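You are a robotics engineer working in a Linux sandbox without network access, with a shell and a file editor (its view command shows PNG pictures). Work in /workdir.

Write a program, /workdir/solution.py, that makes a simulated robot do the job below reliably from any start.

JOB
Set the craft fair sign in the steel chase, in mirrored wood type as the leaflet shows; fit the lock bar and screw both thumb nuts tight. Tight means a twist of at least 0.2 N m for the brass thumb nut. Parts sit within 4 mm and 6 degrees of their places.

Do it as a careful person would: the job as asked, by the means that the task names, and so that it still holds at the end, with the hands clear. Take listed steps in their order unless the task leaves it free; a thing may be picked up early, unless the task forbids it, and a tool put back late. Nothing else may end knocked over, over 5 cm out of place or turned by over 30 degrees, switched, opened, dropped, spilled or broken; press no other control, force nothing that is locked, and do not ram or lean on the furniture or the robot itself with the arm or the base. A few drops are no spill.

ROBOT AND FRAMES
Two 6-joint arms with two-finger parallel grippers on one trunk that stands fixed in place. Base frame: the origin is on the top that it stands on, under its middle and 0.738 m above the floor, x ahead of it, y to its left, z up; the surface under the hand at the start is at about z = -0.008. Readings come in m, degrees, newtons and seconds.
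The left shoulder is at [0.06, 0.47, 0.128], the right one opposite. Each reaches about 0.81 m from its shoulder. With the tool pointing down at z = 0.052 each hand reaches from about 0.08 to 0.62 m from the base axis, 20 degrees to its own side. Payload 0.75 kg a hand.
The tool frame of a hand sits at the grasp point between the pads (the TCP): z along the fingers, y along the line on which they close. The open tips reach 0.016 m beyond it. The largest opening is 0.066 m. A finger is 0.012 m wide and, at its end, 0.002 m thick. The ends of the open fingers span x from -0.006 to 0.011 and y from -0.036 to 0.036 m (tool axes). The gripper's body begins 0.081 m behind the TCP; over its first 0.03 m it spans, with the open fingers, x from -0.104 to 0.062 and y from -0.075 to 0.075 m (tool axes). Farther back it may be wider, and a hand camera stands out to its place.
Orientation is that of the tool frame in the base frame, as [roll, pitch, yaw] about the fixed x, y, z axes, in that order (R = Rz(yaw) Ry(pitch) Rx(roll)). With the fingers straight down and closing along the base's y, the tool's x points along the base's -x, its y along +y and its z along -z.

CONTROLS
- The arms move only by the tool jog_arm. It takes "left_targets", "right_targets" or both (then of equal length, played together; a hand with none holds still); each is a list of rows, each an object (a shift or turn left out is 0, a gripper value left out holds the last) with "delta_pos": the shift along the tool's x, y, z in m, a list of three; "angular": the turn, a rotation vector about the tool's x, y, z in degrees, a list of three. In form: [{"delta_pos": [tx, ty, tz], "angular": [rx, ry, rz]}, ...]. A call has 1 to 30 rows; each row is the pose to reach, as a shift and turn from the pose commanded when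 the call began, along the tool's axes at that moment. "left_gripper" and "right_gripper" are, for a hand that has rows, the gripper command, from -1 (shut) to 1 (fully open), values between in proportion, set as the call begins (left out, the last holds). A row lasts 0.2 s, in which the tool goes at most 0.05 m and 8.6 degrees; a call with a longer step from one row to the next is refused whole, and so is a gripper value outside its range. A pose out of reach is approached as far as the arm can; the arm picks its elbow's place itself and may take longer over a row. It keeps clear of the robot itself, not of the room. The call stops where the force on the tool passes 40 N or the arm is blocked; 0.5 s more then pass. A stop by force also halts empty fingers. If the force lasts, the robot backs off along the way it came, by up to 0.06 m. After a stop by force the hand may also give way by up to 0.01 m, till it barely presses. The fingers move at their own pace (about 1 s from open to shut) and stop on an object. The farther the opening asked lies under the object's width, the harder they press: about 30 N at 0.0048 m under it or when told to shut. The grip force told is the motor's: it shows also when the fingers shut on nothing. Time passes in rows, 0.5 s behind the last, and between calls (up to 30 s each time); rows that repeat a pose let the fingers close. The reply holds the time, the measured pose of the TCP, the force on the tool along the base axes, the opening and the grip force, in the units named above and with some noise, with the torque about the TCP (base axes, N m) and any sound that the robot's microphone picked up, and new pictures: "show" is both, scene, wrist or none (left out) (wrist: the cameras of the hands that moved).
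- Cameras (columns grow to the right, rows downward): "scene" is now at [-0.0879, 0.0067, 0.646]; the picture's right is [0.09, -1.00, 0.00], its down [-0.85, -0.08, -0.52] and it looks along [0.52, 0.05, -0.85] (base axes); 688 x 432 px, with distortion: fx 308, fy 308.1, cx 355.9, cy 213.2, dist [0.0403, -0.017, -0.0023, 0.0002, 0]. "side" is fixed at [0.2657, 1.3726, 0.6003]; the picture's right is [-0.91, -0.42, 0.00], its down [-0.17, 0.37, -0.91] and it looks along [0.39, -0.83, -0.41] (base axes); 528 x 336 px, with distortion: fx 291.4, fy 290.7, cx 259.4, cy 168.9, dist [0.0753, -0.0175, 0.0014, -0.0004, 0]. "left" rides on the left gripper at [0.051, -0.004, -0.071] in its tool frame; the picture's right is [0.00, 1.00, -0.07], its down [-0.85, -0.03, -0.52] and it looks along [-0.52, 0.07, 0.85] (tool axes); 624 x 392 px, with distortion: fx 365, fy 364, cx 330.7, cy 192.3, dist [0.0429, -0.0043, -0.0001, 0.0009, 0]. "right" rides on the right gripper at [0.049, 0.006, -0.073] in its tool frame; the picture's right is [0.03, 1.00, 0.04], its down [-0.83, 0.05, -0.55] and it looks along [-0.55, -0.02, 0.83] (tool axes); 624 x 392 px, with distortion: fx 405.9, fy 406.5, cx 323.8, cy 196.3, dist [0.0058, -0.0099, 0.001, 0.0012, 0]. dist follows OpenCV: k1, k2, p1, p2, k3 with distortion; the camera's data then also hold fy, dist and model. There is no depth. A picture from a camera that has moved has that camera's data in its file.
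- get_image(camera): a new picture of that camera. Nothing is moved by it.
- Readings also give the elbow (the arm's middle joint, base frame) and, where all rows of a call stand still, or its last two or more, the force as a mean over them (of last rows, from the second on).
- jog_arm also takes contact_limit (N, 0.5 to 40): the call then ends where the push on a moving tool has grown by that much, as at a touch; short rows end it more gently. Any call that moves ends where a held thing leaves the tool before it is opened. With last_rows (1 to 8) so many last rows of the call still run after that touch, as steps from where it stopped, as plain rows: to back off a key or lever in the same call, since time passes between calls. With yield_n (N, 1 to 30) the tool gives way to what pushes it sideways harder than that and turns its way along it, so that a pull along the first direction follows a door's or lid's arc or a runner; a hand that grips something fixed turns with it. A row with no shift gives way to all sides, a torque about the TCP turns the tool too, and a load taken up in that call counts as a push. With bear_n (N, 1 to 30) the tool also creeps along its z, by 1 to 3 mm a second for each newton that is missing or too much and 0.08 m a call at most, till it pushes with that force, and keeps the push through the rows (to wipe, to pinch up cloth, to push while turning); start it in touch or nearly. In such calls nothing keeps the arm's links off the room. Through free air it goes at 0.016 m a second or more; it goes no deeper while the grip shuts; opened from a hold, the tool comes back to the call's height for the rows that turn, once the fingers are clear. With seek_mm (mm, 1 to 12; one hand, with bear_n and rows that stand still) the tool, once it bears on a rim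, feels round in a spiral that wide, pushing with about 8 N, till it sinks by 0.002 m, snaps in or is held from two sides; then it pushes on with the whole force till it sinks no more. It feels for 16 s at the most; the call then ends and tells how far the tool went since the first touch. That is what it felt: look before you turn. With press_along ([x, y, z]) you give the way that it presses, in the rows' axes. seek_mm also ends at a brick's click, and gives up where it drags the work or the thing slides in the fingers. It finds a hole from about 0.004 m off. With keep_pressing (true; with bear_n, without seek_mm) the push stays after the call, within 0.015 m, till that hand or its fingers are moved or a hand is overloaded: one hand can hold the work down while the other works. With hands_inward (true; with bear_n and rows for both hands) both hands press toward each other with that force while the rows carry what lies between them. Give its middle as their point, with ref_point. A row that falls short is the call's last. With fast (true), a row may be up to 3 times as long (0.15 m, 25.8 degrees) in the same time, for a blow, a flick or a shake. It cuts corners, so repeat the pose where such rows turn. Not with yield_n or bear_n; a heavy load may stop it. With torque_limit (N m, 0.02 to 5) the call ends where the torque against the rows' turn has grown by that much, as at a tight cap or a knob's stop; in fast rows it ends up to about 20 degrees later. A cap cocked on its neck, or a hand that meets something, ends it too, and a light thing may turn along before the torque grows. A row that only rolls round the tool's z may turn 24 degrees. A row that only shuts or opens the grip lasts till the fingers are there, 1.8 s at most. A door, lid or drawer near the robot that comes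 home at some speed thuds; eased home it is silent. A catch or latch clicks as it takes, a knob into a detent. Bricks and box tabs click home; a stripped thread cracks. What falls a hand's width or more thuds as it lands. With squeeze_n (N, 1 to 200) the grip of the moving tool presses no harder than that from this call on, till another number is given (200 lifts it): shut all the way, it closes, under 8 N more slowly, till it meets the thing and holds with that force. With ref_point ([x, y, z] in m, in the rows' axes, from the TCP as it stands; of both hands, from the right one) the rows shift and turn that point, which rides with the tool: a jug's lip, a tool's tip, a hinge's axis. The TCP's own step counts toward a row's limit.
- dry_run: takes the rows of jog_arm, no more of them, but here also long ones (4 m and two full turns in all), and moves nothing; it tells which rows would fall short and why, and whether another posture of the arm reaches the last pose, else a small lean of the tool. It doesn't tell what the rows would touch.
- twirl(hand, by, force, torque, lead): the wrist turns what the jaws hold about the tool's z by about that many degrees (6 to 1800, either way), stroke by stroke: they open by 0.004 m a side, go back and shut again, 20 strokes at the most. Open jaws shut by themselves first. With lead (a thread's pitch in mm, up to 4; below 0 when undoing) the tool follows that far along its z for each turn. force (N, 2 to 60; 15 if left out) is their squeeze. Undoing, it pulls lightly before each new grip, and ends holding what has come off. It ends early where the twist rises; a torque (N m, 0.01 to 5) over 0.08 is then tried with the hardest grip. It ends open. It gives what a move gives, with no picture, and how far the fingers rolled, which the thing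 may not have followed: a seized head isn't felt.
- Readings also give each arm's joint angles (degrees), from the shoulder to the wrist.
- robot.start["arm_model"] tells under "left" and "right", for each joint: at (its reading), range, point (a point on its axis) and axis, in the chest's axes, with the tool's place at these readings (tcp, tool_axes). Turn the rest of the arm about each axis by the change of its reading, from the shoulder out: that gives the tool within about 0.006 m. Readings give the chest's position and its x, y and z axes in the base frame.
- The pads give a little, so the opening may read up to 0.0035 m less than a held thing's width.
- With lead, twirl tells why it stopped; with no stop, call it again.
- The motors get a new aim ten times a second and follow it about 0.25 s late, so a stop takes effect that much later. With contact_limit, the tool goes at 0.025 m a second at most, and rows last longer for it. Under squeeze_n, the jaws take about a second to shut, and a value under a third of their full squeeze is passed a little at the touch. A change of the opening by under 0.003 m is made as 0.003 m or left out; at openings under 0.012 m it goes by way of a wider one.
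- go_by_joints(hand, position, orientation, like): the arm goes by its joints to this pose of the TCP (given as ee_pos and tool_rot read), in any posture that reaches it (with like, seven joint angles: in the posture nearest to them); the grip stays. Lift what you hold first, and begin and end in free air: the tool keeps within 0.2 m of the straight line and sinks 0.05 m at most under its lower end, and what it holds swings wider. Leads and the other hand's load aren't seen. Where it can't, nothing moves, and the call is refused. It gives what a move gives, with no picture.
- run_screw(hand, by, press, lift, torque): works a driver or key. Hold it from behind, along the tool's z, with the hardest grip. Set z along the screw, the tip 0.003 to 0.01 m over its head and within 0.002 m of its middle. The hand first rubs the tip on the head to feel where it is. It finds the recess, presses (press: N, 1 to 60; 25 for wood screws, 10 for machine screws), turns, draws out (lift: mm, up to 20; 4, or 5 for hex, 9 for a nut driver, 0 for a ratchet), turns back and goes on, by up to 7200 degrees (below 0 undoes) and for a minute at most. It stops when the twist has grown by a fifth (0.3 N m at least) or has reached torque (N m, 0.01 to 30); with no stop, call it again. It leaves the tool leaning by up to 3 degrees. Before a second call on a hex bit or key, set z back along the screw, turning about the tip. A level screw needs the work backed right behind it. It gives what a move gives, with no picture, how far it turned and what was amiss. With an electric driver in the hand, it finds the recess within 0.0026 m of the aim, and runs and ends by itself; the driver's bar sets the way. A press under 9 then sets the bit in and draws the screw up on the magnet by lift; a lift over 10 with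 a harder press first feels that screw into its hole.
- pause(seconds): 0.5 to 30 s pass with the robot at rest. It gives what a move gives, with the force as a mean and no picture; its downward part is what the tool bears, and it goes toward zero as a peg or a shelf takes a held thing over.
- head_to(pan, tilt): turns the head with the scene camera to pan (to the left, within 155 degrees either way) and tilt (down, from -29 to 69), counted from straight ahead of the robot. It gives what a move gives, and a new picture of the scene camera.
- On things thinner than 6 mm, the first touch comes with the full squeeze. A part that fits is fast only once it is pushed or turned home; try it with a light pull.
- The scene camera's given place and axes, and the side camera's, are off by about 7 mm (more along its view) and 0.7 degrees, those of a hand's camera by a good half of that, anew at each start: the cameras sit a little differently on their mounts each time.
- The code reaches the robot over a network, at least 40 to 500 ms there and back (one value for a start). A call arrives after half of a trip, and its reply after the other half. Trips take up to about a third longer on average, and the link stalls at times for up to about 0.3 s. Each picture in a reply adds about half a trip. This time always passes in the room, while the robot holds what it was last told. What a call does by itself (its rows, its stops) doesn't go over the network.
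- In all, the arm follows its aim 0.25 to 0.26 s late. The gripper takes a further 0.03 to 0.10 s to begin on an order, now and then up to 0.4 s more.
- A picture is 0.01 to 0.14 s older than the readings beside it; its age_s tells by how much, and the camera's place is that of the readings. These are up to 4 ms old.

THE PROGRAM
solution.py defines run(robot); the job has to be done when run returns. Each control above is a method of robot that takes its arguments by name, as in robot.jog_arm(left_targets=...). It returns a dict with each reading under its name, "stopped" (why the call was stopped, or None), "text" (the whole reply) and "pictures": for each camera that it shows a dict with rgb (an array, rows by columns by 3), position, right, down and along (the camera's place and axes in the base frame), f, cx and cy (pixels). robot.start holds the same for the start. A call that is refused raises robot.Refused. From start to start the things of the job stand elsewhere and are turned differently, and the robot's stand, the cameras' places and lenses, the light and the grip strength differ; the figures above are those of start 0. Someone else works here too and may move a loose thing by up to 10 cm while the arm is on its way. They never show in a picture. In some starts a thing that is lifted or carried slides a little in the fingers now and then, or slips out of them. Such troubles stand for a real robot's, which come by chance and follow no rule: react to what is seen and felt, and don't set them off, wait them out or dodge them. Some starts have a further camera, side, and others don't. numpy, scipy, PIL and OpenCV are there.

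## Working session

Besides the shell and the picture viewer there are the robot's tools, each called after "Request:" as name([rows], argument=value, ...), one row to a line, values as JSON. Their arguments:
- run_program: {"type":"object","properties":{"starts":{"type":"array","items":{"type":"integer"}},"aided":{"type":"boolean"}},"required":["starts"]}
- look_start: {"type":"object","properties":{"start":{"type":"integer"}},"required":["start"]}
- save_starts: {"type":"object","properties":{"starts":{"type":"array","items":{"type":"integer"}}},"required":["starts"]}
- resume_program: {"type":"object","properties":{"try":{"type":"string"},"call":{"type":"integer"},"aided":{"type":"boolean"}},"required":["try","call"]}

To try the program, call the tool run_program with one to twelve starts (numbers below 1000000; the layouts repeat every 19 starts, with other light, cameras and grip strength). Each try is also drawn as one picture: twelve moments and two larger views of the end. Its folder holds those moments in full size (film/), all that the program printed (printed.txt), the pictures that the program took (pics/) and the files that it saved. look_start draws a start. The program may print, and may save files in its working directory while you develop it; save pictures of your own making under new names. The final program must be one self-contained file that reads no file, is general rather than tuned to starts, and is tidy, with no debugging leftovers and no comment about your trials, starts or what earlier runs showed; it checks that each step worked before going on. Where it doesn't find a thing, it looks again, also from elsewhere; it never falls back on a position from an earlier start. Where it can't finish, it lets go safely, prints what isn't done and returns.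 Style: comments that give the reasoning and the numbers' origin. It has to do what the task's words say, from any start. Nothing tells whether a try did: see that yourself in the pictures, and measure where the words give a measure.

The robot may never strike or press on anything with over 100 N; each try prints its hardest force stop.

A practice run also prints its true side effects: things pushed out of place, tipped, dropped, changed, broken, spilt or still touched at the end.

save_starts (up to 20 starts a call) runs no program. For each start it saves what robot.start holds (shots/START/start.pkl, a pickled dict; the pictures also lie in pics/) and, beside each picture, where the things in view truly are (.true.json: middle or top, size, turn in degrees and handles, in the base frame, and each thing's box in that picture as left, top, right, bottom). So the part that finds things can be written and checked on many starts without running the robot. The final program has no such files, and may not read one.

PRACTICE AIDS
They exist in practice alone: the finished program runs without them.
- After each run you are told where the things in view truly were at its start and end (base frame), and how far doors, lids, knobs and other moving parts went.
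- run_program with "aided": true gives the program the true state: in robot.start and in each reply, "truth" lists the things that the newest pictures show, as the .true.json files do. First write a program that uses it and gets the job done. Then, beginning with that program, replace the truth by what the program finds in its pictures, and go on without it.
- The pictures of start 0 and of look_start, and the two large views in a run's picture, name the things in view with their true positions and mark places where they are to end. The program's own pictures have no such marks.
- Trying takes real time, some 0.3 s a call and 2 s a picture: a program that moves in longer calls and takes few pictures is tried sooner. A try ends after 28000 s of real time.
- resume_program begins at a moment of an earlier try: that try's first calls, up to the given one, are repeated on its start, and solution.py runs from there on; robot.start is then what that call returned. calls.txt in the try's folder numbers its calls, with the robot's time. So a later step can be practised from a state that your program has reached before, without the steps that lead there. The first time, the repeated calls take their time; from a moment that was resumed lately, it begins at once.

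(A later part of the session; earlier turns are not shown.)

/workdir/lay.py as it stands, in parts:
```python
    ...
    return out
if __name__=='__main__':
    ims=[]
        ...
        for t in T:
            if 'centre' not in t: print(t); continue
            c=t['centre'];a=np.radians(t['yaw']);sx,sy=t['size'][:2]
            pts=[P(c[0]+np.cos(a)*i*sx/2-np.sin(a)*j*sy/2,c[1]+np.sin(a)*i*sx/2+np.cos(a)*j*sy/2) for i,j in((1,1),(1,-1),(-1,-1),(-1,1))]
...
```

```bash
cd /workdir && sed -i "s/np.radians(t\['yaw'\])/np.radians(t.get('yaw',0))/" lay.py && python3 lay.py; grep -h -o '{"name": "brass thumb nut"[^}]*}' shots/1/pics/*.true.json | head -3
```

```text
0 n=16 stee [0.293, 0.107, 0.019] [0.359, 0.079, 0.031] -95.0 [0.004, 0.034]| fl [0.031, 0.034, 0.022] lock [0.205, 0.084, 0.009] [0.356, 0.021, 0.011] 88.0 [0.004, 0.015]| 
{"name": "brass thumb nut", "centre": [0.46, 0.127, 0.01], "size": [0.024, 0.023, 0.015], "yaw": 13.0, "tilt": 0, "foot_top_z": [0.003, 0.018], "box": [26, 52, 55, 78]}
{"name": "brass thumb nut", "centre": [0.387, 0.131, 0.01], "size": [0.024, 0.023, 0.015], "yaw": 48.0, "tilt": 0, "foot_top_z": [0.003, 0.018], "box": [11, -6, 39, 4]}
{"name": "brass thumb nut", "centre": [0.46, 0.127, 0.01], "size": [0.024, 0.023, 0.015], "yaw": 13.0, "tilt": 0, "foot_top_z": [0.003, 0.018]}Traceback (most recent call last):
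  File "/workdir/lay.py", line 17, in <module>
    c=t['centre'];a=np.radians(t.get('yaw',0));sx,sy=t['size'][:2]
                                                     ~^^^^^^^^
KeyError: 'size'
```

View /workdir/v/lay.png

```text
The path /workdir/v/lay.png does not exist. Please provide a valid path.
```

```bash
cd /workdir && sed -i "s/if 'centre' not in t: print(t)/if 'size' not in t: print(t)/" lay.py && python3 lay.py | cut -c1-260
```

```text
0 n=16 stee [0.293, 0.107, 0.019] [0.359, 0.079, 0.031] -95.0 [0.004, 0.034]| fl [0.031, 0.034, 0.022] lock [0.205, 0.084, 0.009] [0.356, 0.021, 0.011] 88.0 [0.004, 0.015]| 
{'name': 'purple t-shirt', 'centre': [0.318, -0.481, 0.023], 'corners': [[0.363, -0.598, 0.003], [0.428, -0.504, -0.005], [0.243, -0.387, 0.003], [0.21, -0.48, 0.002]], 'top_z': 0.107, 'own_corners': [[0.23, -0.489, -0.008], [0.305, -0.476, -0.008], [0.363, -0
1 n=15 stee [0.307, 0.083, 0.018] [0.355, 0.078, 0.031] -91.0 [0.003, 0.033]| fl [0.031, 0.033, 0.022] lock [0.21, 0.091, 0.008] [0.351, 0.02, 0.011] 92.0 [0.003, 0.014]| 
2 n=16 stee [0.316, 0.048, 0.027] [0.366, 0.08, 0.031] -86.0 [0.011, 0.043]| 
     TILT letter i block 32 [0.175, 0.337, 0.017] [0.013, 0.034, 0.022] [-0.001, 0.036] fl [0.031, 0.034, 0.022] lock [0.22, 0.055, 0.017] [0.362, 0.021, 0.011] -91.0 [0.011, 0.023]| 
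{'name': 'purple t-shirt', 'centre': [0.308, -0.468, 0.031], 'corners': [[0.354, -0.584, 0.011], [0.419, -0.49, 0.002], [0.233, -0.373, 0.01], [0.201, -0.466, 0.01]], 'top_z': 0.114, 'own_corners': [[0.221, -0.476, 0.0], [0.295, -0.462, 0.0], [0.354, -0.567, -
3 n=16 stee [0.295, 0.097, 0.026] [0.364, 0.08, 0.031] -90.0 [0.01, 0.042]| fl [0.031, 0.034, 0.022] lock [0.2, 0.038, 0.016] [0.36, 0.021, 0.011] 90.0 [0.01, 0.022]| 
4 n=16 stee [0.317, 0.069, 0.018] [0.365, 0.08, 0.031] -91.0 [0.003, 0.034]| fl [0.031, 0.034, 0.022] lock [0.218, -0.019, 0.008] [0.361, 0.021, 0.011] -91.0 [0.003, 0.014]| 
{'name': 'purple t-shirt', 'centre': [0.324, -0.474, 0.031], 'corners': [[0.366, -0.592, 0.011], [0.433, -0.5, 0.002], [0.252, -0.378, 0.011], [0.217, -0.469, 0.01]], 'top_z': 0.114, 'own_corners': [[0.236, -0.479, 0.0], [0.311, -0.469, 0.0], [0.366, -0.575, 0
5 n=15 stee [0.323, 0.083, 0.027] [0.38, 0.083, 0.033] 86.0 [0.011, 0.043]| fl [0.033, 0.036, 0.023] lock [0.246, 0.106, 0.017] [0.376, 0.022, 0.012] 88.0 [0.011, 0.022]| 
6 n=16 stee [0.329, 0.096, 0.027] [0.365, 0.08, 0.031] -93.0 [0.011, 0.042]| fl [0.031, 0.034, 0.022] 
     TILT letter r block 90 [0.163, -0.202, 0.012] [0.027, 0.034, 0.022] [-0.001, 0.026] lock [0.226, 0.097, 0.017] [0.361, 0.021, 0.011] 93.0 [0.011, 0.022]| 
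7 n=16 stee [0.295, 0.036, 0.022] [0.369, 0.081, 0.032] -92.0 [0.006, 0.037]| fl [0.032, 0.035, 0.022] 
     TILT letter f block 30 [0.154, -0.06, 0.011] [0.021, 0.035, 0.022] [-0.007, 0.03] lock [0.213, 0.041, 0.011] [0.366, 0.021, 0.012] 92.0 [0.006, 0.017]| 
8 n=16 stee [0.327, 0.098, 0.024] [0.381, 0.083, 0.033] -80.0 [0.007, 0.04]| fl [0.033, 0.036, 0.023] lock [0.238, 0.082, 0.013] [0.377, 0.022, 0.012] 94.0 [0.007, 0.019]| 
9 n=16 stee [0.312, 0.051, 0.024] [0.362, 0.079, 0.031] -93.0 [0.009, 0.04]| fl [0.031, 0.034, 0.022] lock [0.222, 0.081, 0.014] [0.358, 0.021, 0.011] 94.0 [0.009, 0.02]| 
{'name': 'purple t-shirt', 'centre': [0.341, -0.406, 0.028], 'corners': [[0.388, -0.522, 0.007], [0.451, -0.427, -0.001], [0.265, -0.312, 0.007], [0.234, -0.406, 0.007]], 'top_z': 0.111, 'own_corners': [[0.254, -0.415, -0.004], [0.328, -0.401, -0.003], [0.387,
10 n=16 stee [0.324, 0.176, 0.024] [0.382, 0.084, 0.033] -94.0 [0.007, 0.04]| fl [0.033, 0.036, 0.023] 
     TILT flower block 43 [0.327, -0.284, 0.015] [0.033, 0.036, 0.023] [-0.006, 0.036] lock [0.175, 0.155, 0.006] [0.378, 0.022, 0.012] -90.0 [-0.005, 0.017]| 
     TILT lock bar 90 [0.175, 0.155, 0.006] [0.378, 0.022, 0.012] [-0.005, 0.017] 
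{'name': 'purple t-shirt', 'centre': [0.282, -0.527, 0.028], 'corners': [[0.316, -0.648, 0.008], [0.389, -0.561, -0.001], [0.217, -0.426, 0.007], [0.175, -0.515, 0.007]], 'top_z': 0.111, 'own_corners': [[0.194, -0.526, -0.003], [0.269, -0.521, -0.003], [0.317,
11 n=16 stee [0.328, 0.039, 0.023] [0.369, 0.081, 0.032] -96.0 [0.007, 0.039]| fl [0.032, 0.035, 0.022] lock [0.249, 0.029, 0.013] [0.365, 0.021, 0.012] 83.0 [0.007, 0.019]| 
{'name': 'purple t-shirt', 'centre': [0.308, -0.513, 0.03], 'corners': [[0.351, -0.631, 0.01], [0.418, -0.538, 0.002], [0.235, -0.417, 0.01], [0.201, -0.509, 0.009]], 'top_z': 0.114, 'own_corners': [[0.221, -0.519, -0.001], [0.295, -0.508, -0.001], [0.351, -0.
12 n=16 stee [0.321, 0.029, 0.025] [0.363, 0.079, 0.031] -93.0 [0.01, 0.041]| 
     TILT letter a block 90 [0.146, -0.143, 0.012] [0.028, 0.034, 0.022] [-0.002, 0.026] fl [0.031, 0.034, 0.022] lock [0.232, 0.047, 0.015] [0.359, 0.021, 0.011] 94.0 [0.01, 0.021]| 
13 n=16 stee [0.286, 0.115, 0.025] [0.377, 0.082, 0.032] -91.0 [0.009, 0.041]| fl [0.032, 0.035, 0.023] lock [0.211, 0.094, 0.015] [0.373, 0.022, 0.012] 91.0 [0.009, 0.021]| 
{'name': 'purple t-shirt', 'centre': [0.34, -0.361, 0.03], 'corners': [[0.39, -0.476, 0.01], [0.451, -0.379, 0.002], [0.261, -0.27, 0.01], [0.232, -0.364, 0.009]], 'top_z': 0.114, 'own_corners': [[0.253, -0.372, -0.001], [0.326, -0.356, -0.001], [0.389, -0.459
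14 n=16 stee [0.32, 0.204, 0.026] [0.375, 0.082, 0.032] -85.0 [0.01, 0.042]| fl [0.032, 0.035, 0.023] lock [0.227, 0.192, 0.016] [0.371, 0.022, 0.012] 88.0 [0.01, 0.022]| 
{'name': 'purple t-shirt', 'centre': [0.352, -0.365, 0.031], 'corners': [[0.401, -0.48, 0.011], [0.463, -0.384, 0.002], [0.275, -0.272, 0.01], [0.245, -0.366, 0.01]], 'top_z': 0.114, 'own_corners': [[0.265, -0.375, 0.0], [0.339, -0.36, 0.0], [0.4, -0.463, 0.0]
15 n=16 stee [0.327, 0.199, 0.026] [0.366, 0.08, 0.031] -89.0 [0.011, 0.042]| 
     TILT letter i block 29 [0.183, 0.595, 0.016] [0.013, 0.034, 0.022] [-0.002, 0.035] fl [0.031, 0.034, 0.022] 
     TILT letter r block 90 [0.283, -0.256, 0.012] [0.027, 0.034, 0.022] [-0.001, 0.025] lock [0.236, 0.198, 0.016] [0.362, 0.021, 0.011] 92.0 [0.011, 0.022]| 
{'name': 'purple t-shirt', 'centre': [0.31, -0.419, 0.032], 'corners': [[0.353, -0.536, 0.012], [0.42, -0.443, 0.004], [0.237, -0.323, 0.012], [0.203, -0.415, 0.011]], 'top_z': 0.116, 'own_corners': [[0.222, -0.425, 0.001], [0.297, -0.413, 0.001], [0.353, -0.5
16 n=16 stee [0.322, 0.145, 0.027] [0.355, 0.078, 0.031] -95.0 [0.012, 0.042]| fl [0.031, 0.033, 0.022] 
     TILT letter r block 90 [0.154, -0.065, 0.013] [0.026, 0.033, 0.022] [0.0, 0.026] lock [0.231, 0.136, 0.017] [0.351, 0.02, 0.011] 85.0 [0.012, 0.023]| 
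17 n=16 stee [0.354, 0.076, 0.019] [0.382, 0.083, 0.033] -92.0 [0.003, 0.036]| fl [0.033, 0.036, 0.023] lock [0.233, 0.077, 0.009] [0.378, 0.022, 0.012] 90.0 [0.003, 0.015]| 
18 n=16 stee [0.32, 0.082, 0.024] [0.383, 0.084, 0.033] -87.0 [0.007, 0.04]| fl [0.033, 0.036, 0.023] lock [0.234, 0.067, 0.013] [0.379, 0.022, 0.012] 96.0 [0.007, 0.019]| 
{'name': 'purple t-shirt', 'centre': [0.282, -0.485, 0.024], 'corners': [[0.323, -0.603, 0.004], [0.391, -0.512, -0.005], [0.211, -0.387, 0.003], [0.175, -0.479, 0.003]], 'top_z': 0.107, 'own_corners': [[0.194, -0.489, -0.007], [0.269, -0.479, -0.007], [0.323,
19 n=16 stee [0.293, 0.107, 0.019] [0.359, 0.079, 0.031] -95.0 [0.004, 0.034]| fl [0.031, 0.034, 0.022] lock [0.205, 0.084, 0.009] [0.356, 0.021, 0.011] 88.0 [0.004, 0.015]| 
{'typesetting leaflet', 'flower block', 'letter t block', 'letter r block', 'letter i block', 'blue work board', 'letter f block', 'brass thumb nut', 'letter a block', 'purple t-shirt', 'steel type chase', 'lock bar', 'letter c block'}
```

View /workdir/v/lay.png

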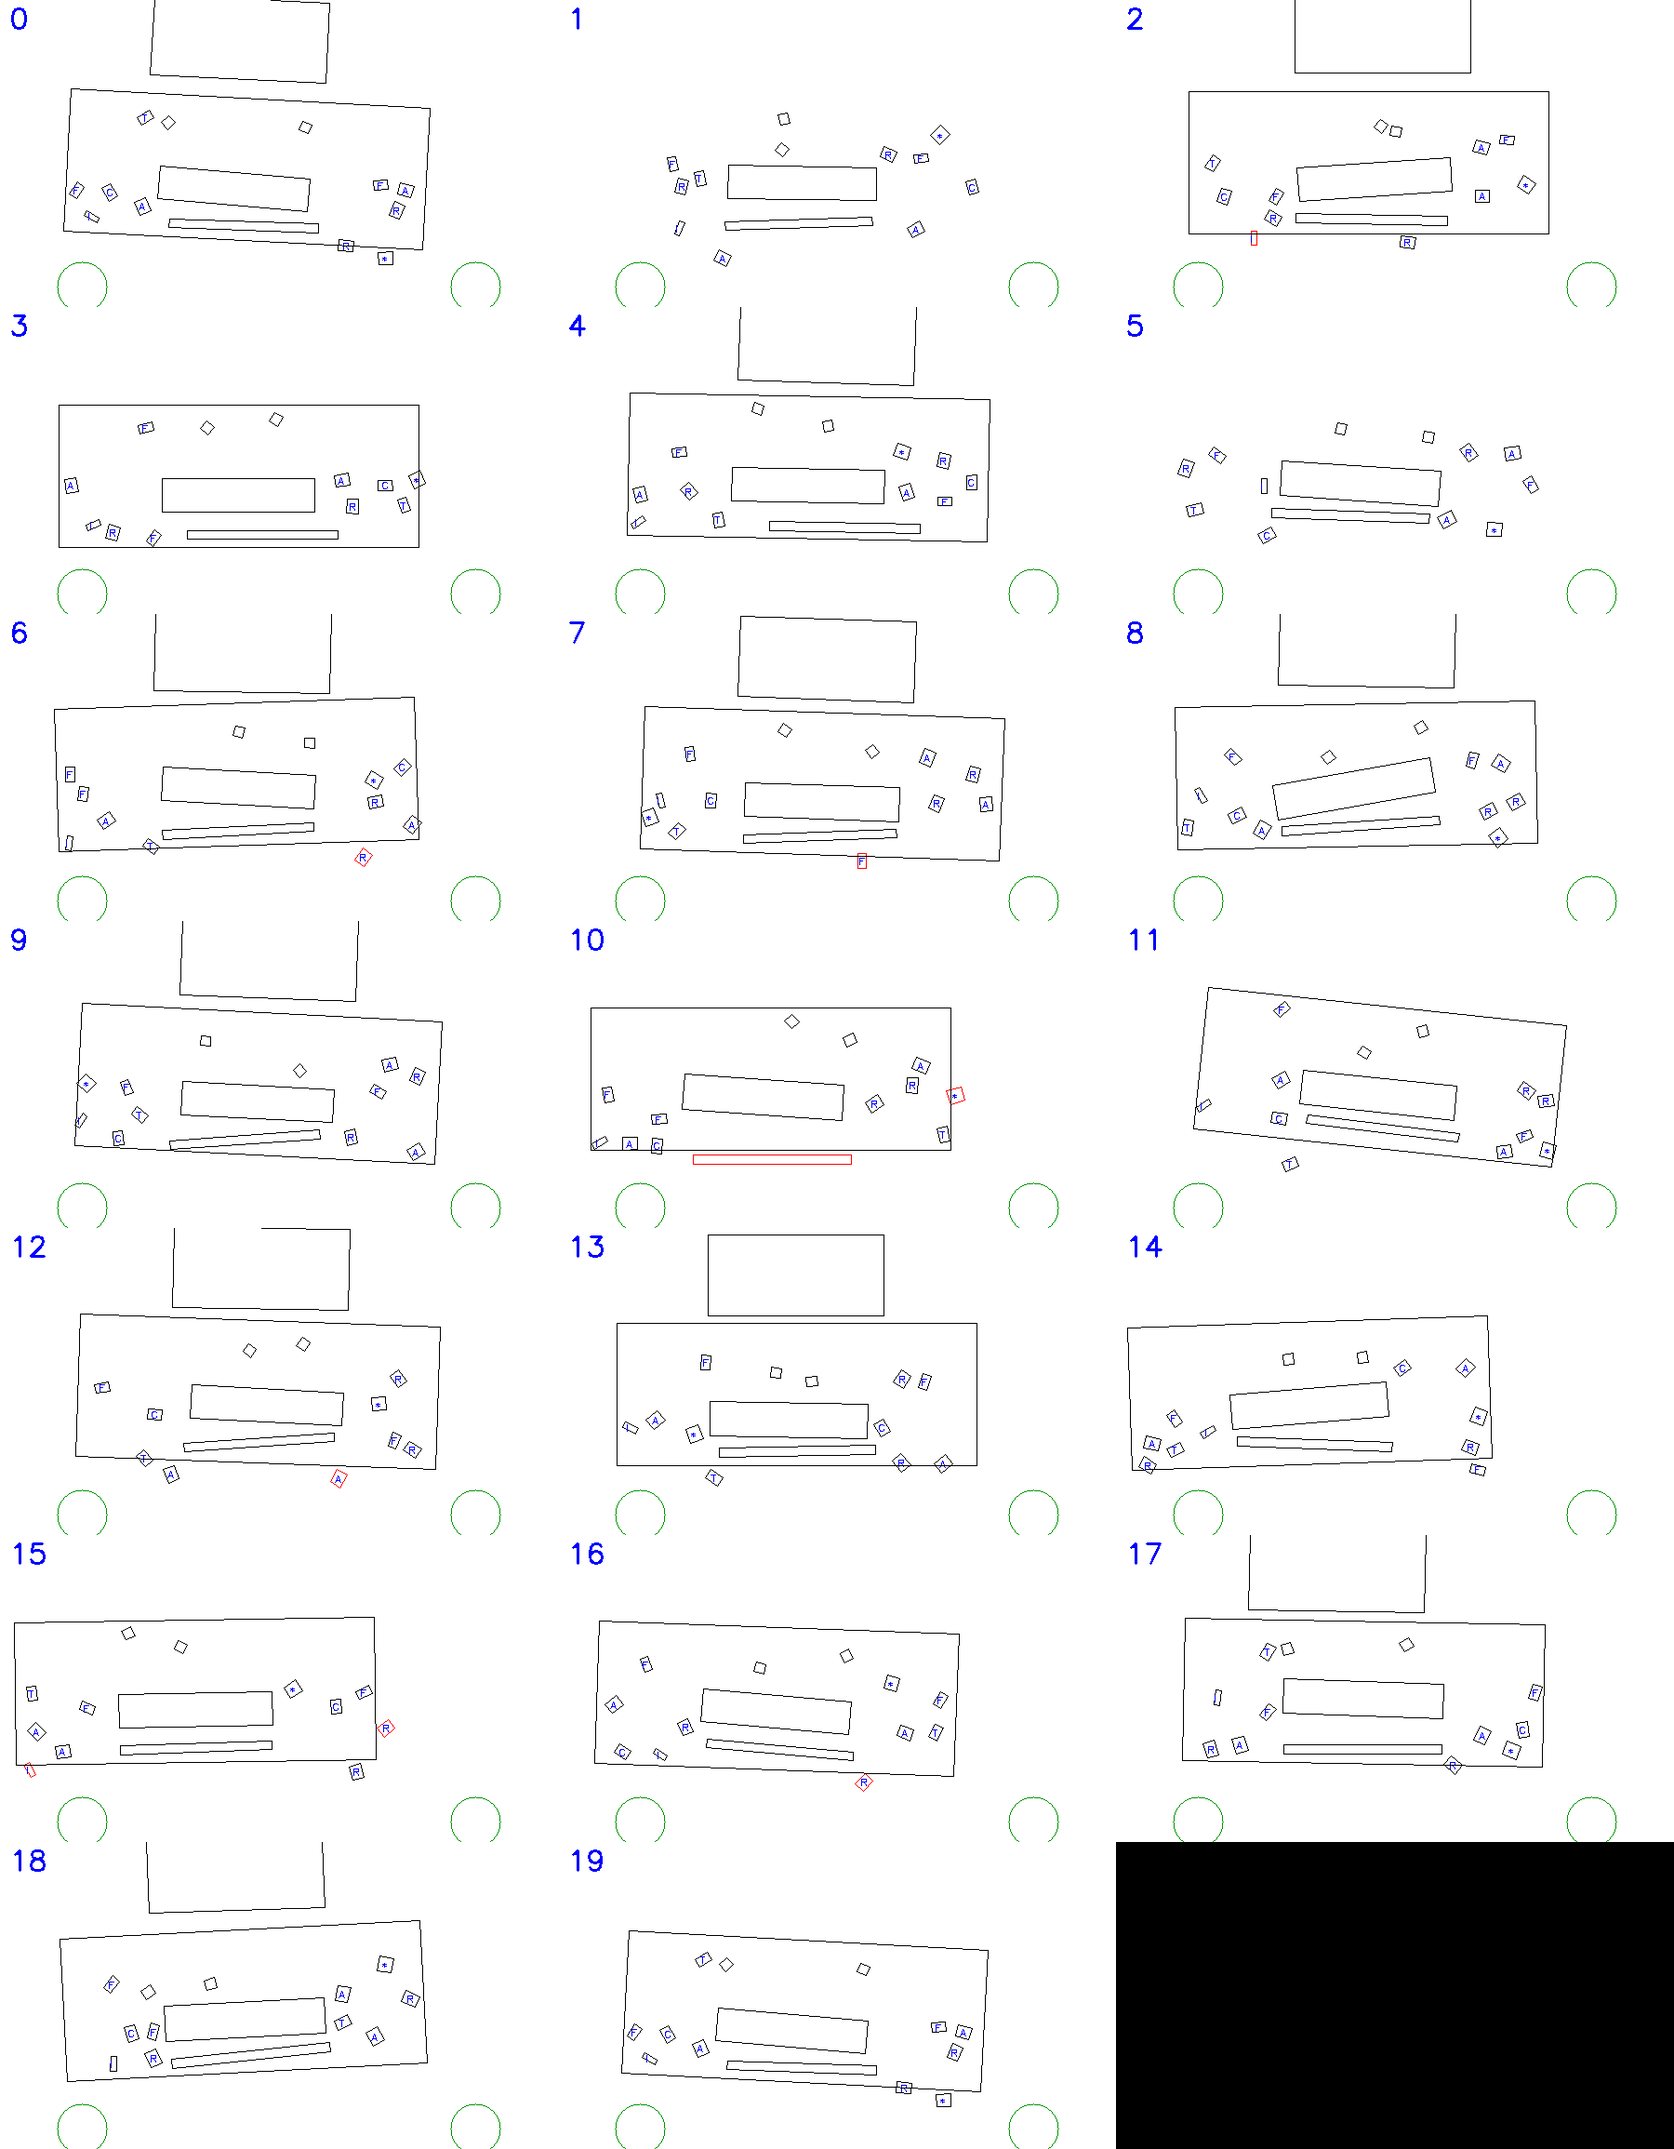

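```bash
cd /workdir
cat > solution.py <<'E'
import numpy as np, pickle, time
from scipy.spatial.transform import Rotation as Rot
def run(robot):
    st={'r':robot.start}
    log=[]
    def pose(h):
        r=st['r']; return np.array(r[h+'_ee_pos']), Rot.from_euler('xyz',r[h+'_tool_rot'],degrees=True).as_matrix()
    cmd={h:pose(h) for h in('left','right')}
    def down(yaw=0,pitch=0):
        return (Rot.from_euler('z',yaw,degrees=True)*Rot.from_euler('y',-pitch,degrees=True)).as_matrix()@np.diag([-1.,1,-1])
    def move(h,p,R,**kw):
        p0,R0=cmd[h]; d=R0.T@(np.array(p)-p0); w=Rot.from_matrix(R0.T@R).as_rotvec(degrees=True)
        n=int(max(np.linalg.norm(d)/.04,np.linalg.norm(w)/8,1))+1
        rows=[dict(delta_pos=list(d*(i+1)/n),angular=list(w*(i+1)/n)) for i in range(n)]
        t=time.time()
        st['r']=r=robot.jog_arm(**{h+'_targets':rows},**kw); cmd[h]=(np.array(p),R)
        q,Q=pose(h)
        print(h,'err',np.round((q-p)*1000,1),np.round(Rot.from_matrix(Q@R.T).as_rotvec(degrees=True),1),r['stopped'],r[h+'_joint angles'],r[h+'_ft_force'],r['time'],round(time.time()-t,2))
    def pic(h):
        t=time.time()
        r=robot.get_image(camera=h); log.append((h,r)); print('pic',time.time()-t, list(r.keys()))
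        return r
    print(robot.start.get('truth'))
    move('right',[.3,-.3,.25],down())
    move('left',[.40,.10,.20],down(0,35)); r=pic('left'); print(r['text'])
    for y in(.2,0):
        move('left',[.50,y,.17],down(0,35)); pic('left')
        move('left',[.47,y,.08],down(0,35)); pic('left')
    move('left',[.3,.1,.2],down(0,-30)); pic('left')
    move('left',[.28,.1,.12],down(0,-30)); pic('left')
    move('left',[.28,.25,.07],down(0,-30)); pic('left')
    move('left',[.26,.25,.07],down(0,0)); pic('left')
    move('left',[.25,.325,.07],down(0,0)); pic('left')
    move('left',[.44,.27,.06],down(0,0)); pic('left')
    move('left',[.44,.27,.06],down(0,0),left_gripper=0); pic('left')
    move('left',[.44,.27,.06],down(0,0),left_gripper=-1);move('left',[.44,.27,.06],down(0,0)); r=pic('left')
    print(st['r']['text'])
    pickle.dump(log,open('log.pkl','wb'))
E
```

```text
(no output)
```

Request:
run_program(starts=[0], aided=true)

```text
start 0: the program ran to its end; ended at 33 s after 28 calls; force stops 0; side effects: none; picture: runs/002_start0/film.png
truly, at the start (base frame, m): steel type chase middle [0.293, 0.107, 0.019], turned -95.0 degrees; letter r block middle [0.242, -0.282, 0.014], turned -111.0 degrees; letter i block middle [0.227, 0.447, 0.014], turned 150.0 degrees; letter a block middle [0.252, 0.325, 0.014], turned 113.0 degrees; letter f block middle [0.289, 0.483, 0.014], turned -124.0 degrees; flower block middle [0.127, -0.255, 0.002], turned -179.0 degrees; letter t block middle [0.463, 0.319, 0.014], turned -149.0 degrees; letter f block middle [0.302, -0.243, 0.014], turned 4.0 degrees; letter a block middle [0.29, -0.303, 0.014], turned 163.0 degrees; letter r block middle [0.157, -0.16, 0.014], turned 175.0 degrees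; letter c block middle [0.285, 0.404, 0.014], turned 121.0 degrees; lock bar middle [0.205, 0.084, 0.009], turned 88.0 degrees; brass thumb nut middle [0.452, 0.265, 0.011], turned -48.0 degrees; brass thumb nut middle [0.44, -0.063, 0.011], turned 66.0 degrees; blue work board middle [0.339, 0.077, -0.002], turned -93.0 degrees; typesetting leaflet middle [0.652, 0.093, 0.124], turned -93.0 degrees
truly, at the end (base frame, m): steel type chase middle [0.293, 0.107, 0.019], turned -95.0 degrees; letter r block middle [0.242, -0.282, 0.014], turned -111.0 degrees; letter i block middle [0.227, 0.447, 0.014], turned 150.0 degrees; letter a block middle [0.252, 0.325, 0.014], turned 113.0 degrees; letter f block middle [0.289, 0.483, 0.014], turned -124.0 degrees; flower block middle [0.127, -0.255, 0.002], turned -179.0 degrees; letter t block middle [0.463, 0.319, 0.014], turned -149.0 degrees; letter f block middle [0.302, -0.243, 0.014], turned 4.0 degrees; letter a block middle [0.29, -0.303, 0.014], turned 163.0 degrees; letter r block middle [0.157, -0.16, 0.014], turned 175.0 degrees; letter c block middle [0.285, 0.404, 0.014], turned 121.0 degrees; lock bar middle [0.205, 0.084, 0.009], turned 88.0 degrees; brass thumb nut middle [0.452, 0.265, 0.011], turned -48.0 degrees; brass thumb nut middle [0.44, -0.063, 0.011], turned 66.0 degrees; blue work board middle [0.339, 0.077, -0.002], turned -93.0 degrees; typesetting leaflet middle [0.652, 0.093, 0.124], turned -93.0 degrees
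, 'pictures']
left err [  4.    2.1 -11.6] [ 1.2 -0.2  0.1] None [47.2, 31.1, 0.0, 57.4, 22.4, 111.9, 52.3] [9.6, -10.6, 1.2] 17.1 1.55
pic 0.7193319797515869 ['stopped', 'text', 'taken', 'truth', 'pictures']
left err [  1.7   6.3 -10. ] [1.4 0.5 0.4] None [48.6, 29.5, 0.0, 75.6, 21.9, 96.5, 47.6] [8.7, -8.3, -1.2] 19.0 0.86
pic 0.6001317501068115 ['stopped', 'text', 'taken', 'truth', 'pictures']
left err [ 1.5  5.  -6.7] [0.7 0.5 0.3] None [33.8, 15.7, 0.0, 107.8, 16.2, 83.1, 28.5] [8.4, -5.9, -3.4] 21.1 0.98
pic 0.5767948627471924 ['stopped', 'text', 'taken', 'truth', 'pictures']
left err [ 0.4  5.3 -4.7] [0.8 0.5 0.1] None [47.0, -2.5, 0.0, 125.9, -0.2, 57.5, 47.2] [5.5, -5.3, -0.4] 23.2 0.96
pic 0.7099933624267578 ['stopped', 'text', 'taken', 'truth', 'pictures']
left err [ 1.6  2.4 -4. ] [ 0.6  0.1 -0. ] None [37.0, -12.7, 0.0, 136.8, -0.5, 56.4, 37.2] [4.8, -3.8, -0.6] 24.9 0.73
pic 0.557009220123291 ['stopped', 'text', 'taken', 'truth', 'pictures']
left err [-0.9  5.5 -1.2] [ 0.4 -0.1 -0.1] None [27.4, 19.7, 0.0, 96.4, -0.5, 64.1, 27.4] [-6.2, 3.3, -1.2] 27.2 1.03
pic 0.5673449039459229 ['stopped', 'text', 'taken', 'truth', 'pictures']
left err [ 0.3  4.8 -1.3] [ 0.5  0.1 -0.1] None [27.4, 20.0, 0.0, 95.9, -0.4, 64.4, 27.4] [-7.0, 3.1, -0.1] 29.3 0.89
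pic 0.6685652732849121 ['stopped', 'text', 'taken', 'truth', 'pictures']
left err [ 0.3  4.8 -1.3] [ 0.5  0.1 -0.1] None [27.4, 20.0, 0.0, 95.9, -0.4, 64.4, 27.4] [-3.4, 2.8, 1.1] 31.3 0.91
left err [ 0.3  4.8 -1.3] [ 0.5  0.1 -0.1] None [27.4, 20.0, 0.0, 95.9, -0.4, 64.4, 27.4] [-3.1, 1.9, 0.6] 32.5 0.68
pic 0.5380911827087402 ['stopped', 'text', 'taken', 'truth', 'pictures']
time: 32.5
left_ee_pos: [0.4403, 0.2748, 0.0587]
left_tool_rot: [179.5, -0.1, 179.9]
left_ft_force: [-3.1, 1.9, 0.6]
left_mean force: [-3.63, 1.97, 0.79]
left_moment: [0.0, 0.16, 0.0]
left_width: 0.0
left_grasp_force: 23.3
left_joint angles: [27.4, 20.0, 0.0, 95.9, -0.4, 64.4, 27.4]
left_elbow: [0.201, 0.3969, 0.3898]
right_ee_pos: [0.3016, -0.3002, 0.2492]
right_tool_rot: [179.5, -0.1, 179.8]
right_ft_force: [7.7, 4.7, 3.1]
right_mean force: [6.39, 5.21, 3.14]
right_moment: [0.07, -0.22, -0.03]
right_width: 0.066
right_grasp_force: 0.0
right_joint angles: [34.8, -12.2, 0.0, 99.2, 0.5, 92.8, 35.0]
right_elbow: [0.056, -0.4729, 0.4342]
left joints allow a turn about the tool's z of: [200.0, -140.0]
chest position: [-0.0001, -0.0001, 0.128]
chest axes: [[1.0, 0.0, 0.0], [0.0, 1.0, 0.0], [0.0, 0.0, 1.0]]
head pan, tilt: [5.3, 58.7]
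```

```bash
cd /workdir && ls runs/002_start0 runs/002_start0/pics runs/002_start0/film; cut -c1-250 runs/002_start0/printed.txt | head -22; head -5 runs/002_start0/calls.txt | cut -c1-200
cat > mont.py <<'E'
import sys, cv2, numpy as np
def mont(ims,out,cols=2,scale=1.0,labels=None):
    h=max(i.shape[0] for i in ims); w=max(i.shape[1] for i in ims)
    L=[]
    for k,i in enumerate(ims):
        if i.ndim==2: i=np.dstack([i]*3)
        c=np.zeros((h,w,3),np.uint8); c[:i.shape[0],:i.shape[1]]=i
        c=cv2.resize(c,None,fx=scale,fy=scale,interpolation=cv2.INTER_AREA if scale<1 else cv2.INTER_CUBIC)
        if labels: cv2.putText(c,str(labels[k]),(3,14),0,.45,(0,255,255),1)
        L.append(c)
    while len(L)%cols: L.append(L[0]*0)
    cv2.imwrite(out,np.vstack([np.hstack(L[i:i+cols]) for i in range(0,len(L),cols)]))
if __name__=='__main__':
    fs=sys.argv[4:]
    mont([cv2.imread(f) for f in fs],sys.argv[1],int(sys.argv[2]),float(sys.argv[3]),[f.split('/')[-1] for f in fs])
E
python3 mont.py v/a.png 2 1.2 $(ls runs/002_start0/pics/*left.png | grep -v 000_ | head -6);python3 mont.py v/b.png 2 1.1 $(ls runs/002_start0/pics/*left.png | grep -v 000_ | tail -7)
```

```text
runs/002_start0:
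calls.txt
film
film.png
log.pkl
pics
printed.txt
solution.py

runs/002_start0/film:
00_0s.png
01_5s.png
02_5s.png
03_12s.png
04_12s.png
05_17s.png
06_17s.png
07_23s.png
08_23s.png
09_29s.png
10_29s.png
11_33s.png

runs/002_start0/pics:
000_left.json
000_left.png
000_right.json
000_right.png
000_scene.json
000_scene.png
000_side.json
000_side.png
004_left.json
004_left.png
006_left.json
006_left.png
008_left.json
008_left.png
011_left.json
011_left.png
013_left.json
013_left.png
016_left.json
016_left.png
018_left.json
018_left.png
020_left.json
020_left.png
023_left.json
023_left.png
025_left.json
025_left.png
027_left.json
027_left.png
030_left.json
030_left.png
033_left.json
033_left.png
[{'name': 'steel type chase', 'centre': [0.293, 0.107, 0.019], 'size': [0.359, 0.079, 0.031], 'yaw': -95.0, 'tilt': 0, 'foot_top_z': [0.004, 0.034]}, {'name': 'letter r block', 'centre': [0.242, -0.282, 0.014], 'size': [0.026, 0.034, 0.022], 'yaw': -
right err [1.9 0.4 0.1] [ 0.5 -0.  -0.2] None [34.9, -12.1, 0.0, 99.1, 0.4, 92.8, 35.1] [7.0, 4.8, 2.8] 2.5 1.47
left err [-1.1  2.2 -3.2] [ 1.1  0.5 -0.2] None [58.6, 15.3, 0.0, 82.4, -32.2, 67.0, 66.9] [-3.6, 6.3, -3.2] 5.3 1.59
pic 0.7912461757659912 ['stopped', 'text', 'taken', 'truth', 'pictures']
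taken
left err [ 2.2  1.3 -3.9] [1.2 0.6 0.2] None [39.6, 15.2, 0.0, 88.5, -28.1, 52.7, 52.0] [4.6, -4.3, 0.9] 7.4 1.02
pic 0.5540761947631836 ['stopped', 'text', 'taken', 'truth', 'pictures']
left err [2.9 0.2 3.9] [ 0.2 -0.3  0.3] None [42.3, 16.8, 0.0, 103.5, -38.6, 39.0, 68.7] [-0.6, -0.8, 3.2] 9.3 0.82
pic 0.5220396518707275 ['stopped', 'text', 'taken', 'truth', 'pictures']
left err [ 0.7  4.1 -5.2] [ 1.1 -0.  -0.1] None [55.2, 57.1, 0.0, 16.0, -28.7, 86.4, 51.3] [-4.4, 7.1, 0.7] 12.0 1.29
pic 0.680736780166626 ['stopped', 'text', 'taken', 'truth', 'pictures']
left err [  1.8   8.8 -22.2] [2.1 1.  0.2] None [57.3, 47.8, 0.0, 54.2, -33.0, 63.9, 68.0] [9.3, -15.9, -2.9] 13.9 0.9
pic 0.530968189239502 ['stopped', 'text', 'taken', 'truth', 'pictures']
left err [  4.    2.1 -11.6] [ 1.2 -0.2  0.1] None [47.2, 31.1, 0.0, 57.4, 22.4, 111.9, 52.3] [9.6, -10.6, 1.2] 17.1 1.55
pic 0.7193319797515869 ['stopped', 'text', 'taken', 'truth', 'pictures']
left err [  1.7   6.3 -10. ] [1.4 0.5 0.4] None [48.6, 29.5, 0.0, 75.6, 21.9, 96.5, 47.6] [8.7, -8.3, -1.2] 19.0 0.86
pic 0.6001317501068115 ['stopped', 'text', 'taken', 'truth', 'pictures']
left err [ 1.5  5.  -6.7] [0.7 0.5 0.3] None [33.8, 15.7, 0.0, 107.8, 16.2, 83.1, 28.5] [8.4, -5.9, -3.4] 21.1 0.98
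pic 0.5767948627471924 ['stopped', 'text', 'taken', 'truth', 'pictures']
left err [ 0.4  5.3 -4.7] [0.8 0.5 0.1] None [47.0, -2.5, 0.0, 125.9, -0.2, 57.5, 47.2] [5.5, -5.3, -0.4] 23.2 0.96
pic 0.7099933624267578 ['stopped', 'text', 'taken', 'truth', 'pictures']
left err [ 1.6  2.4 -4. ] [ 0.6  0.1 -0. ] None [37.0, -12.7, 0.0, 136.8, -0.5, 56.4, 37.2] [4.8, -3.8, -0.6] 24.9 0.73
1 2.5 s jog_arm
2 5.3 s jog_arm
3 5.7 s get_image
4 7.4 s jog_arm
5 7.7 s get_image
```

View /workdir/v/a.png

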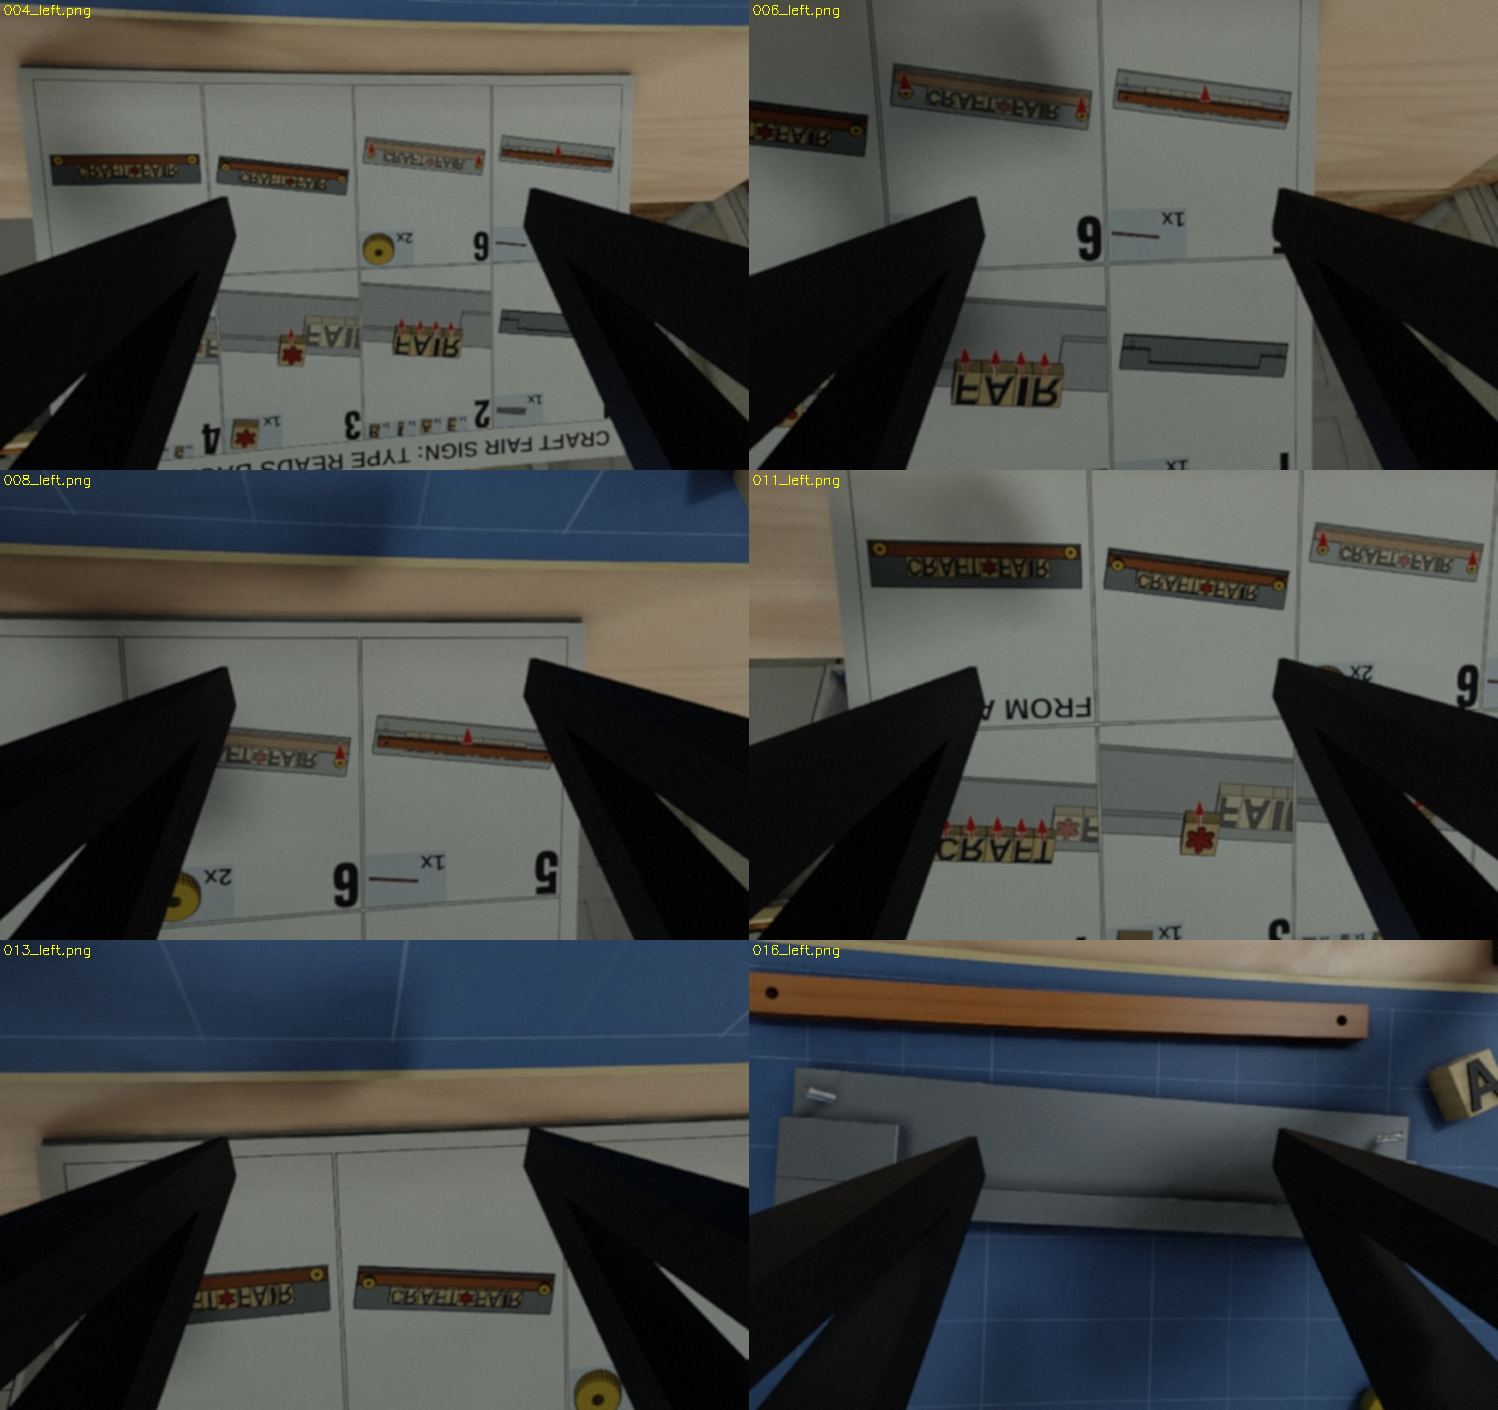

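View /workdir/v/b.png

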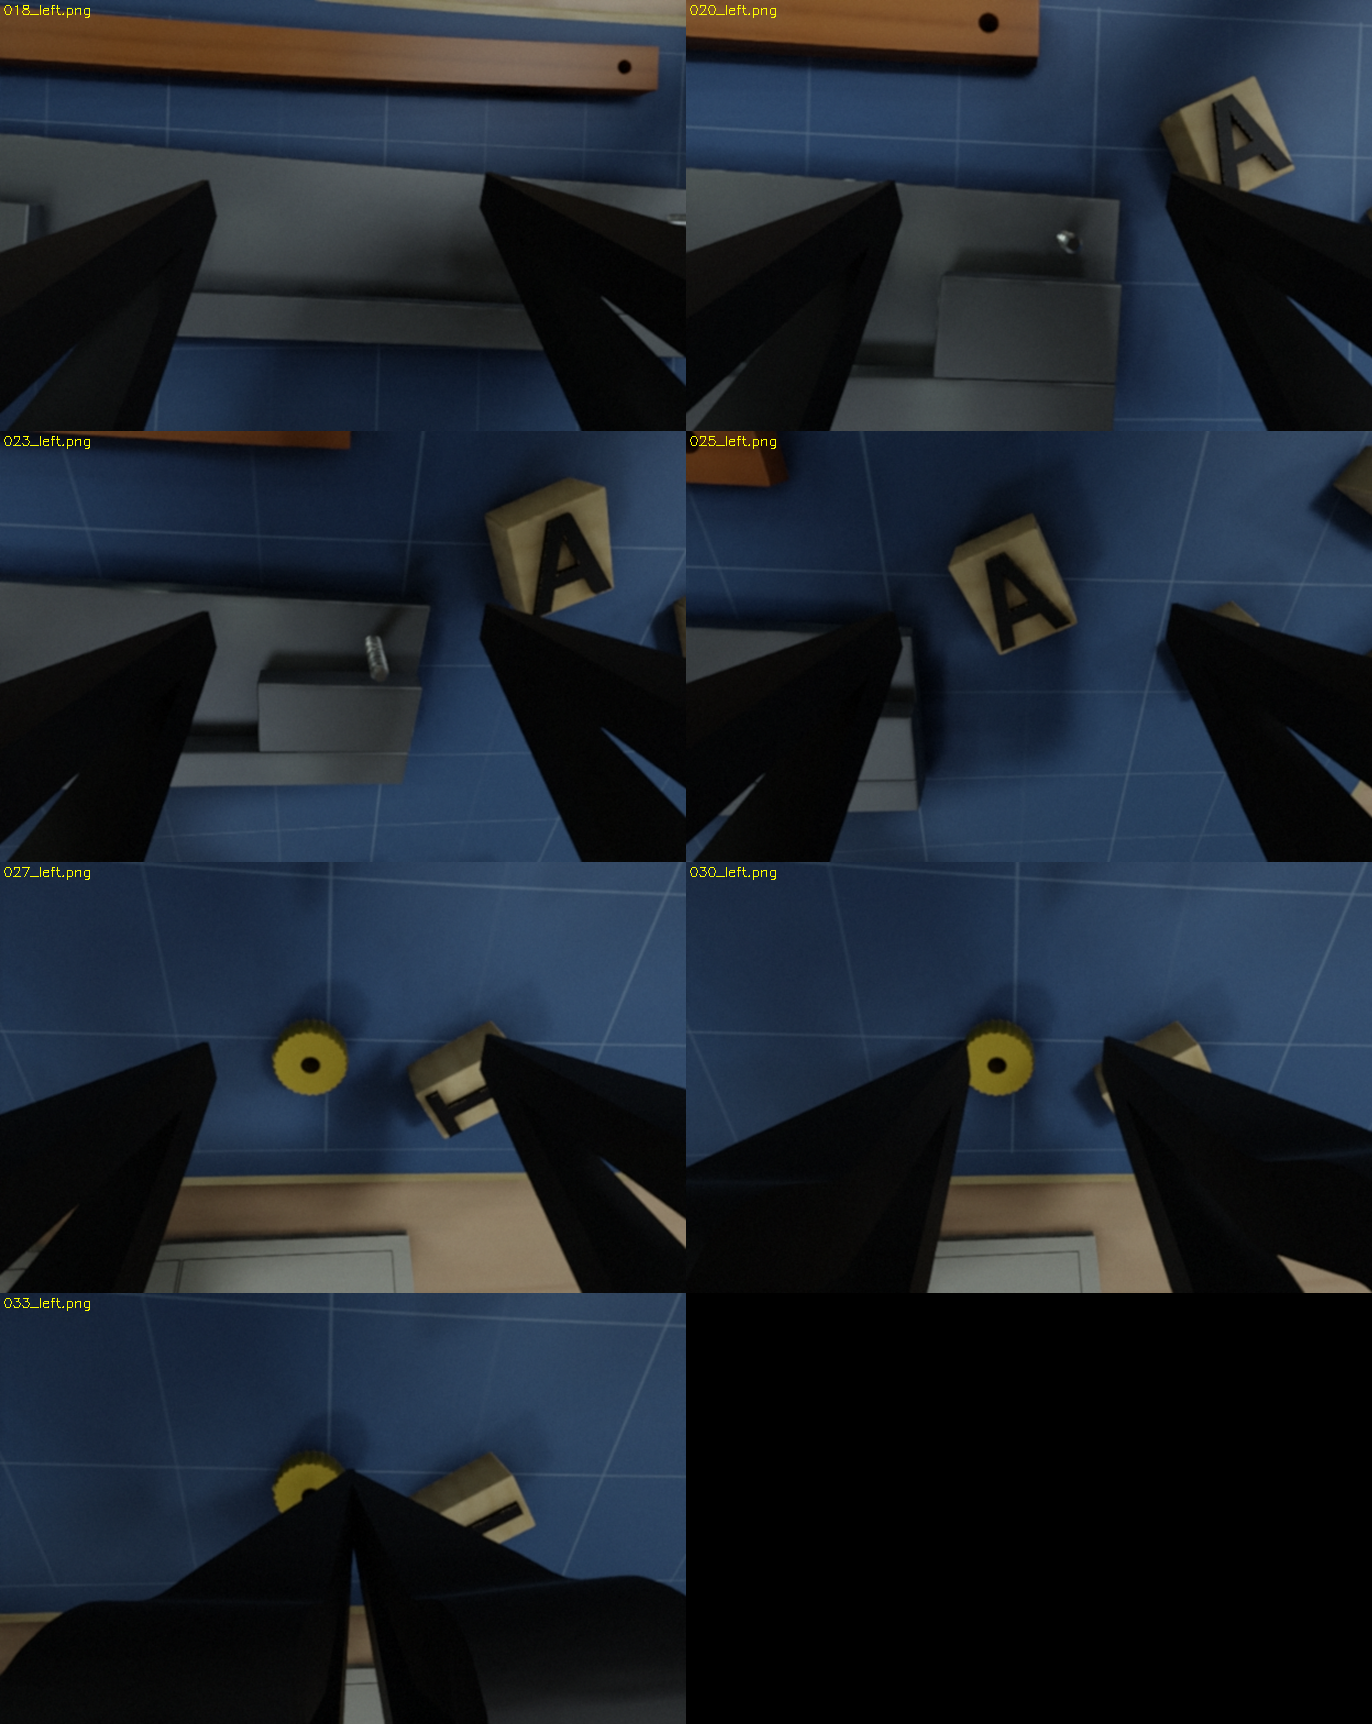

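Request:
look_start(start=5)

```text
time: 0.0
left_ee_pos: [0.3202, 0.4434, 0.3304]
left_tool_rot: [179.8, -0.7, -180.0]
left_ft_force: [0.1, 0.9, -0.7]
left_moment: [-0.03, 0.02, 0.04]
left_width: 0.066
left_grasp_force: 0.0
left_joint angles: [6.0, -15.0, 0.0, 86.1, -0.2, 109.5, 5.9]
left_elbow: [0.0399, 0.4719, 0.433]
right_ee_pos: [0.395, -0.4693, 0.2033]
right_tool_rot: [179.9, -0.8, -179.7]
right_ft_force: [-0.2, -0.6, 0.4]
right_moment: [-0.01, -0.02, -0.01]
right_width: 0.066
right_grasp_force: 0.1
right_joint angles: [0.0, -3.9, 0.0, 99.3, 0.1, 85.4, -0.3]
right_elbow: [0.0991, -0.4701, 0.431]
chest position: [0.0002, 0.0001, 0.128]
chest axes: [[1.0, 0.0, 0.0], [0.0, 1.0, 0.0], [0.0, 0.0, 1.0]]
pictures: runs/003_start5/pics/000_scene.png, runs/003_start5/pics/000_right.png, runs/003_start5/pics/000_left.png, runs/003_start5/pics/000_side.png
```

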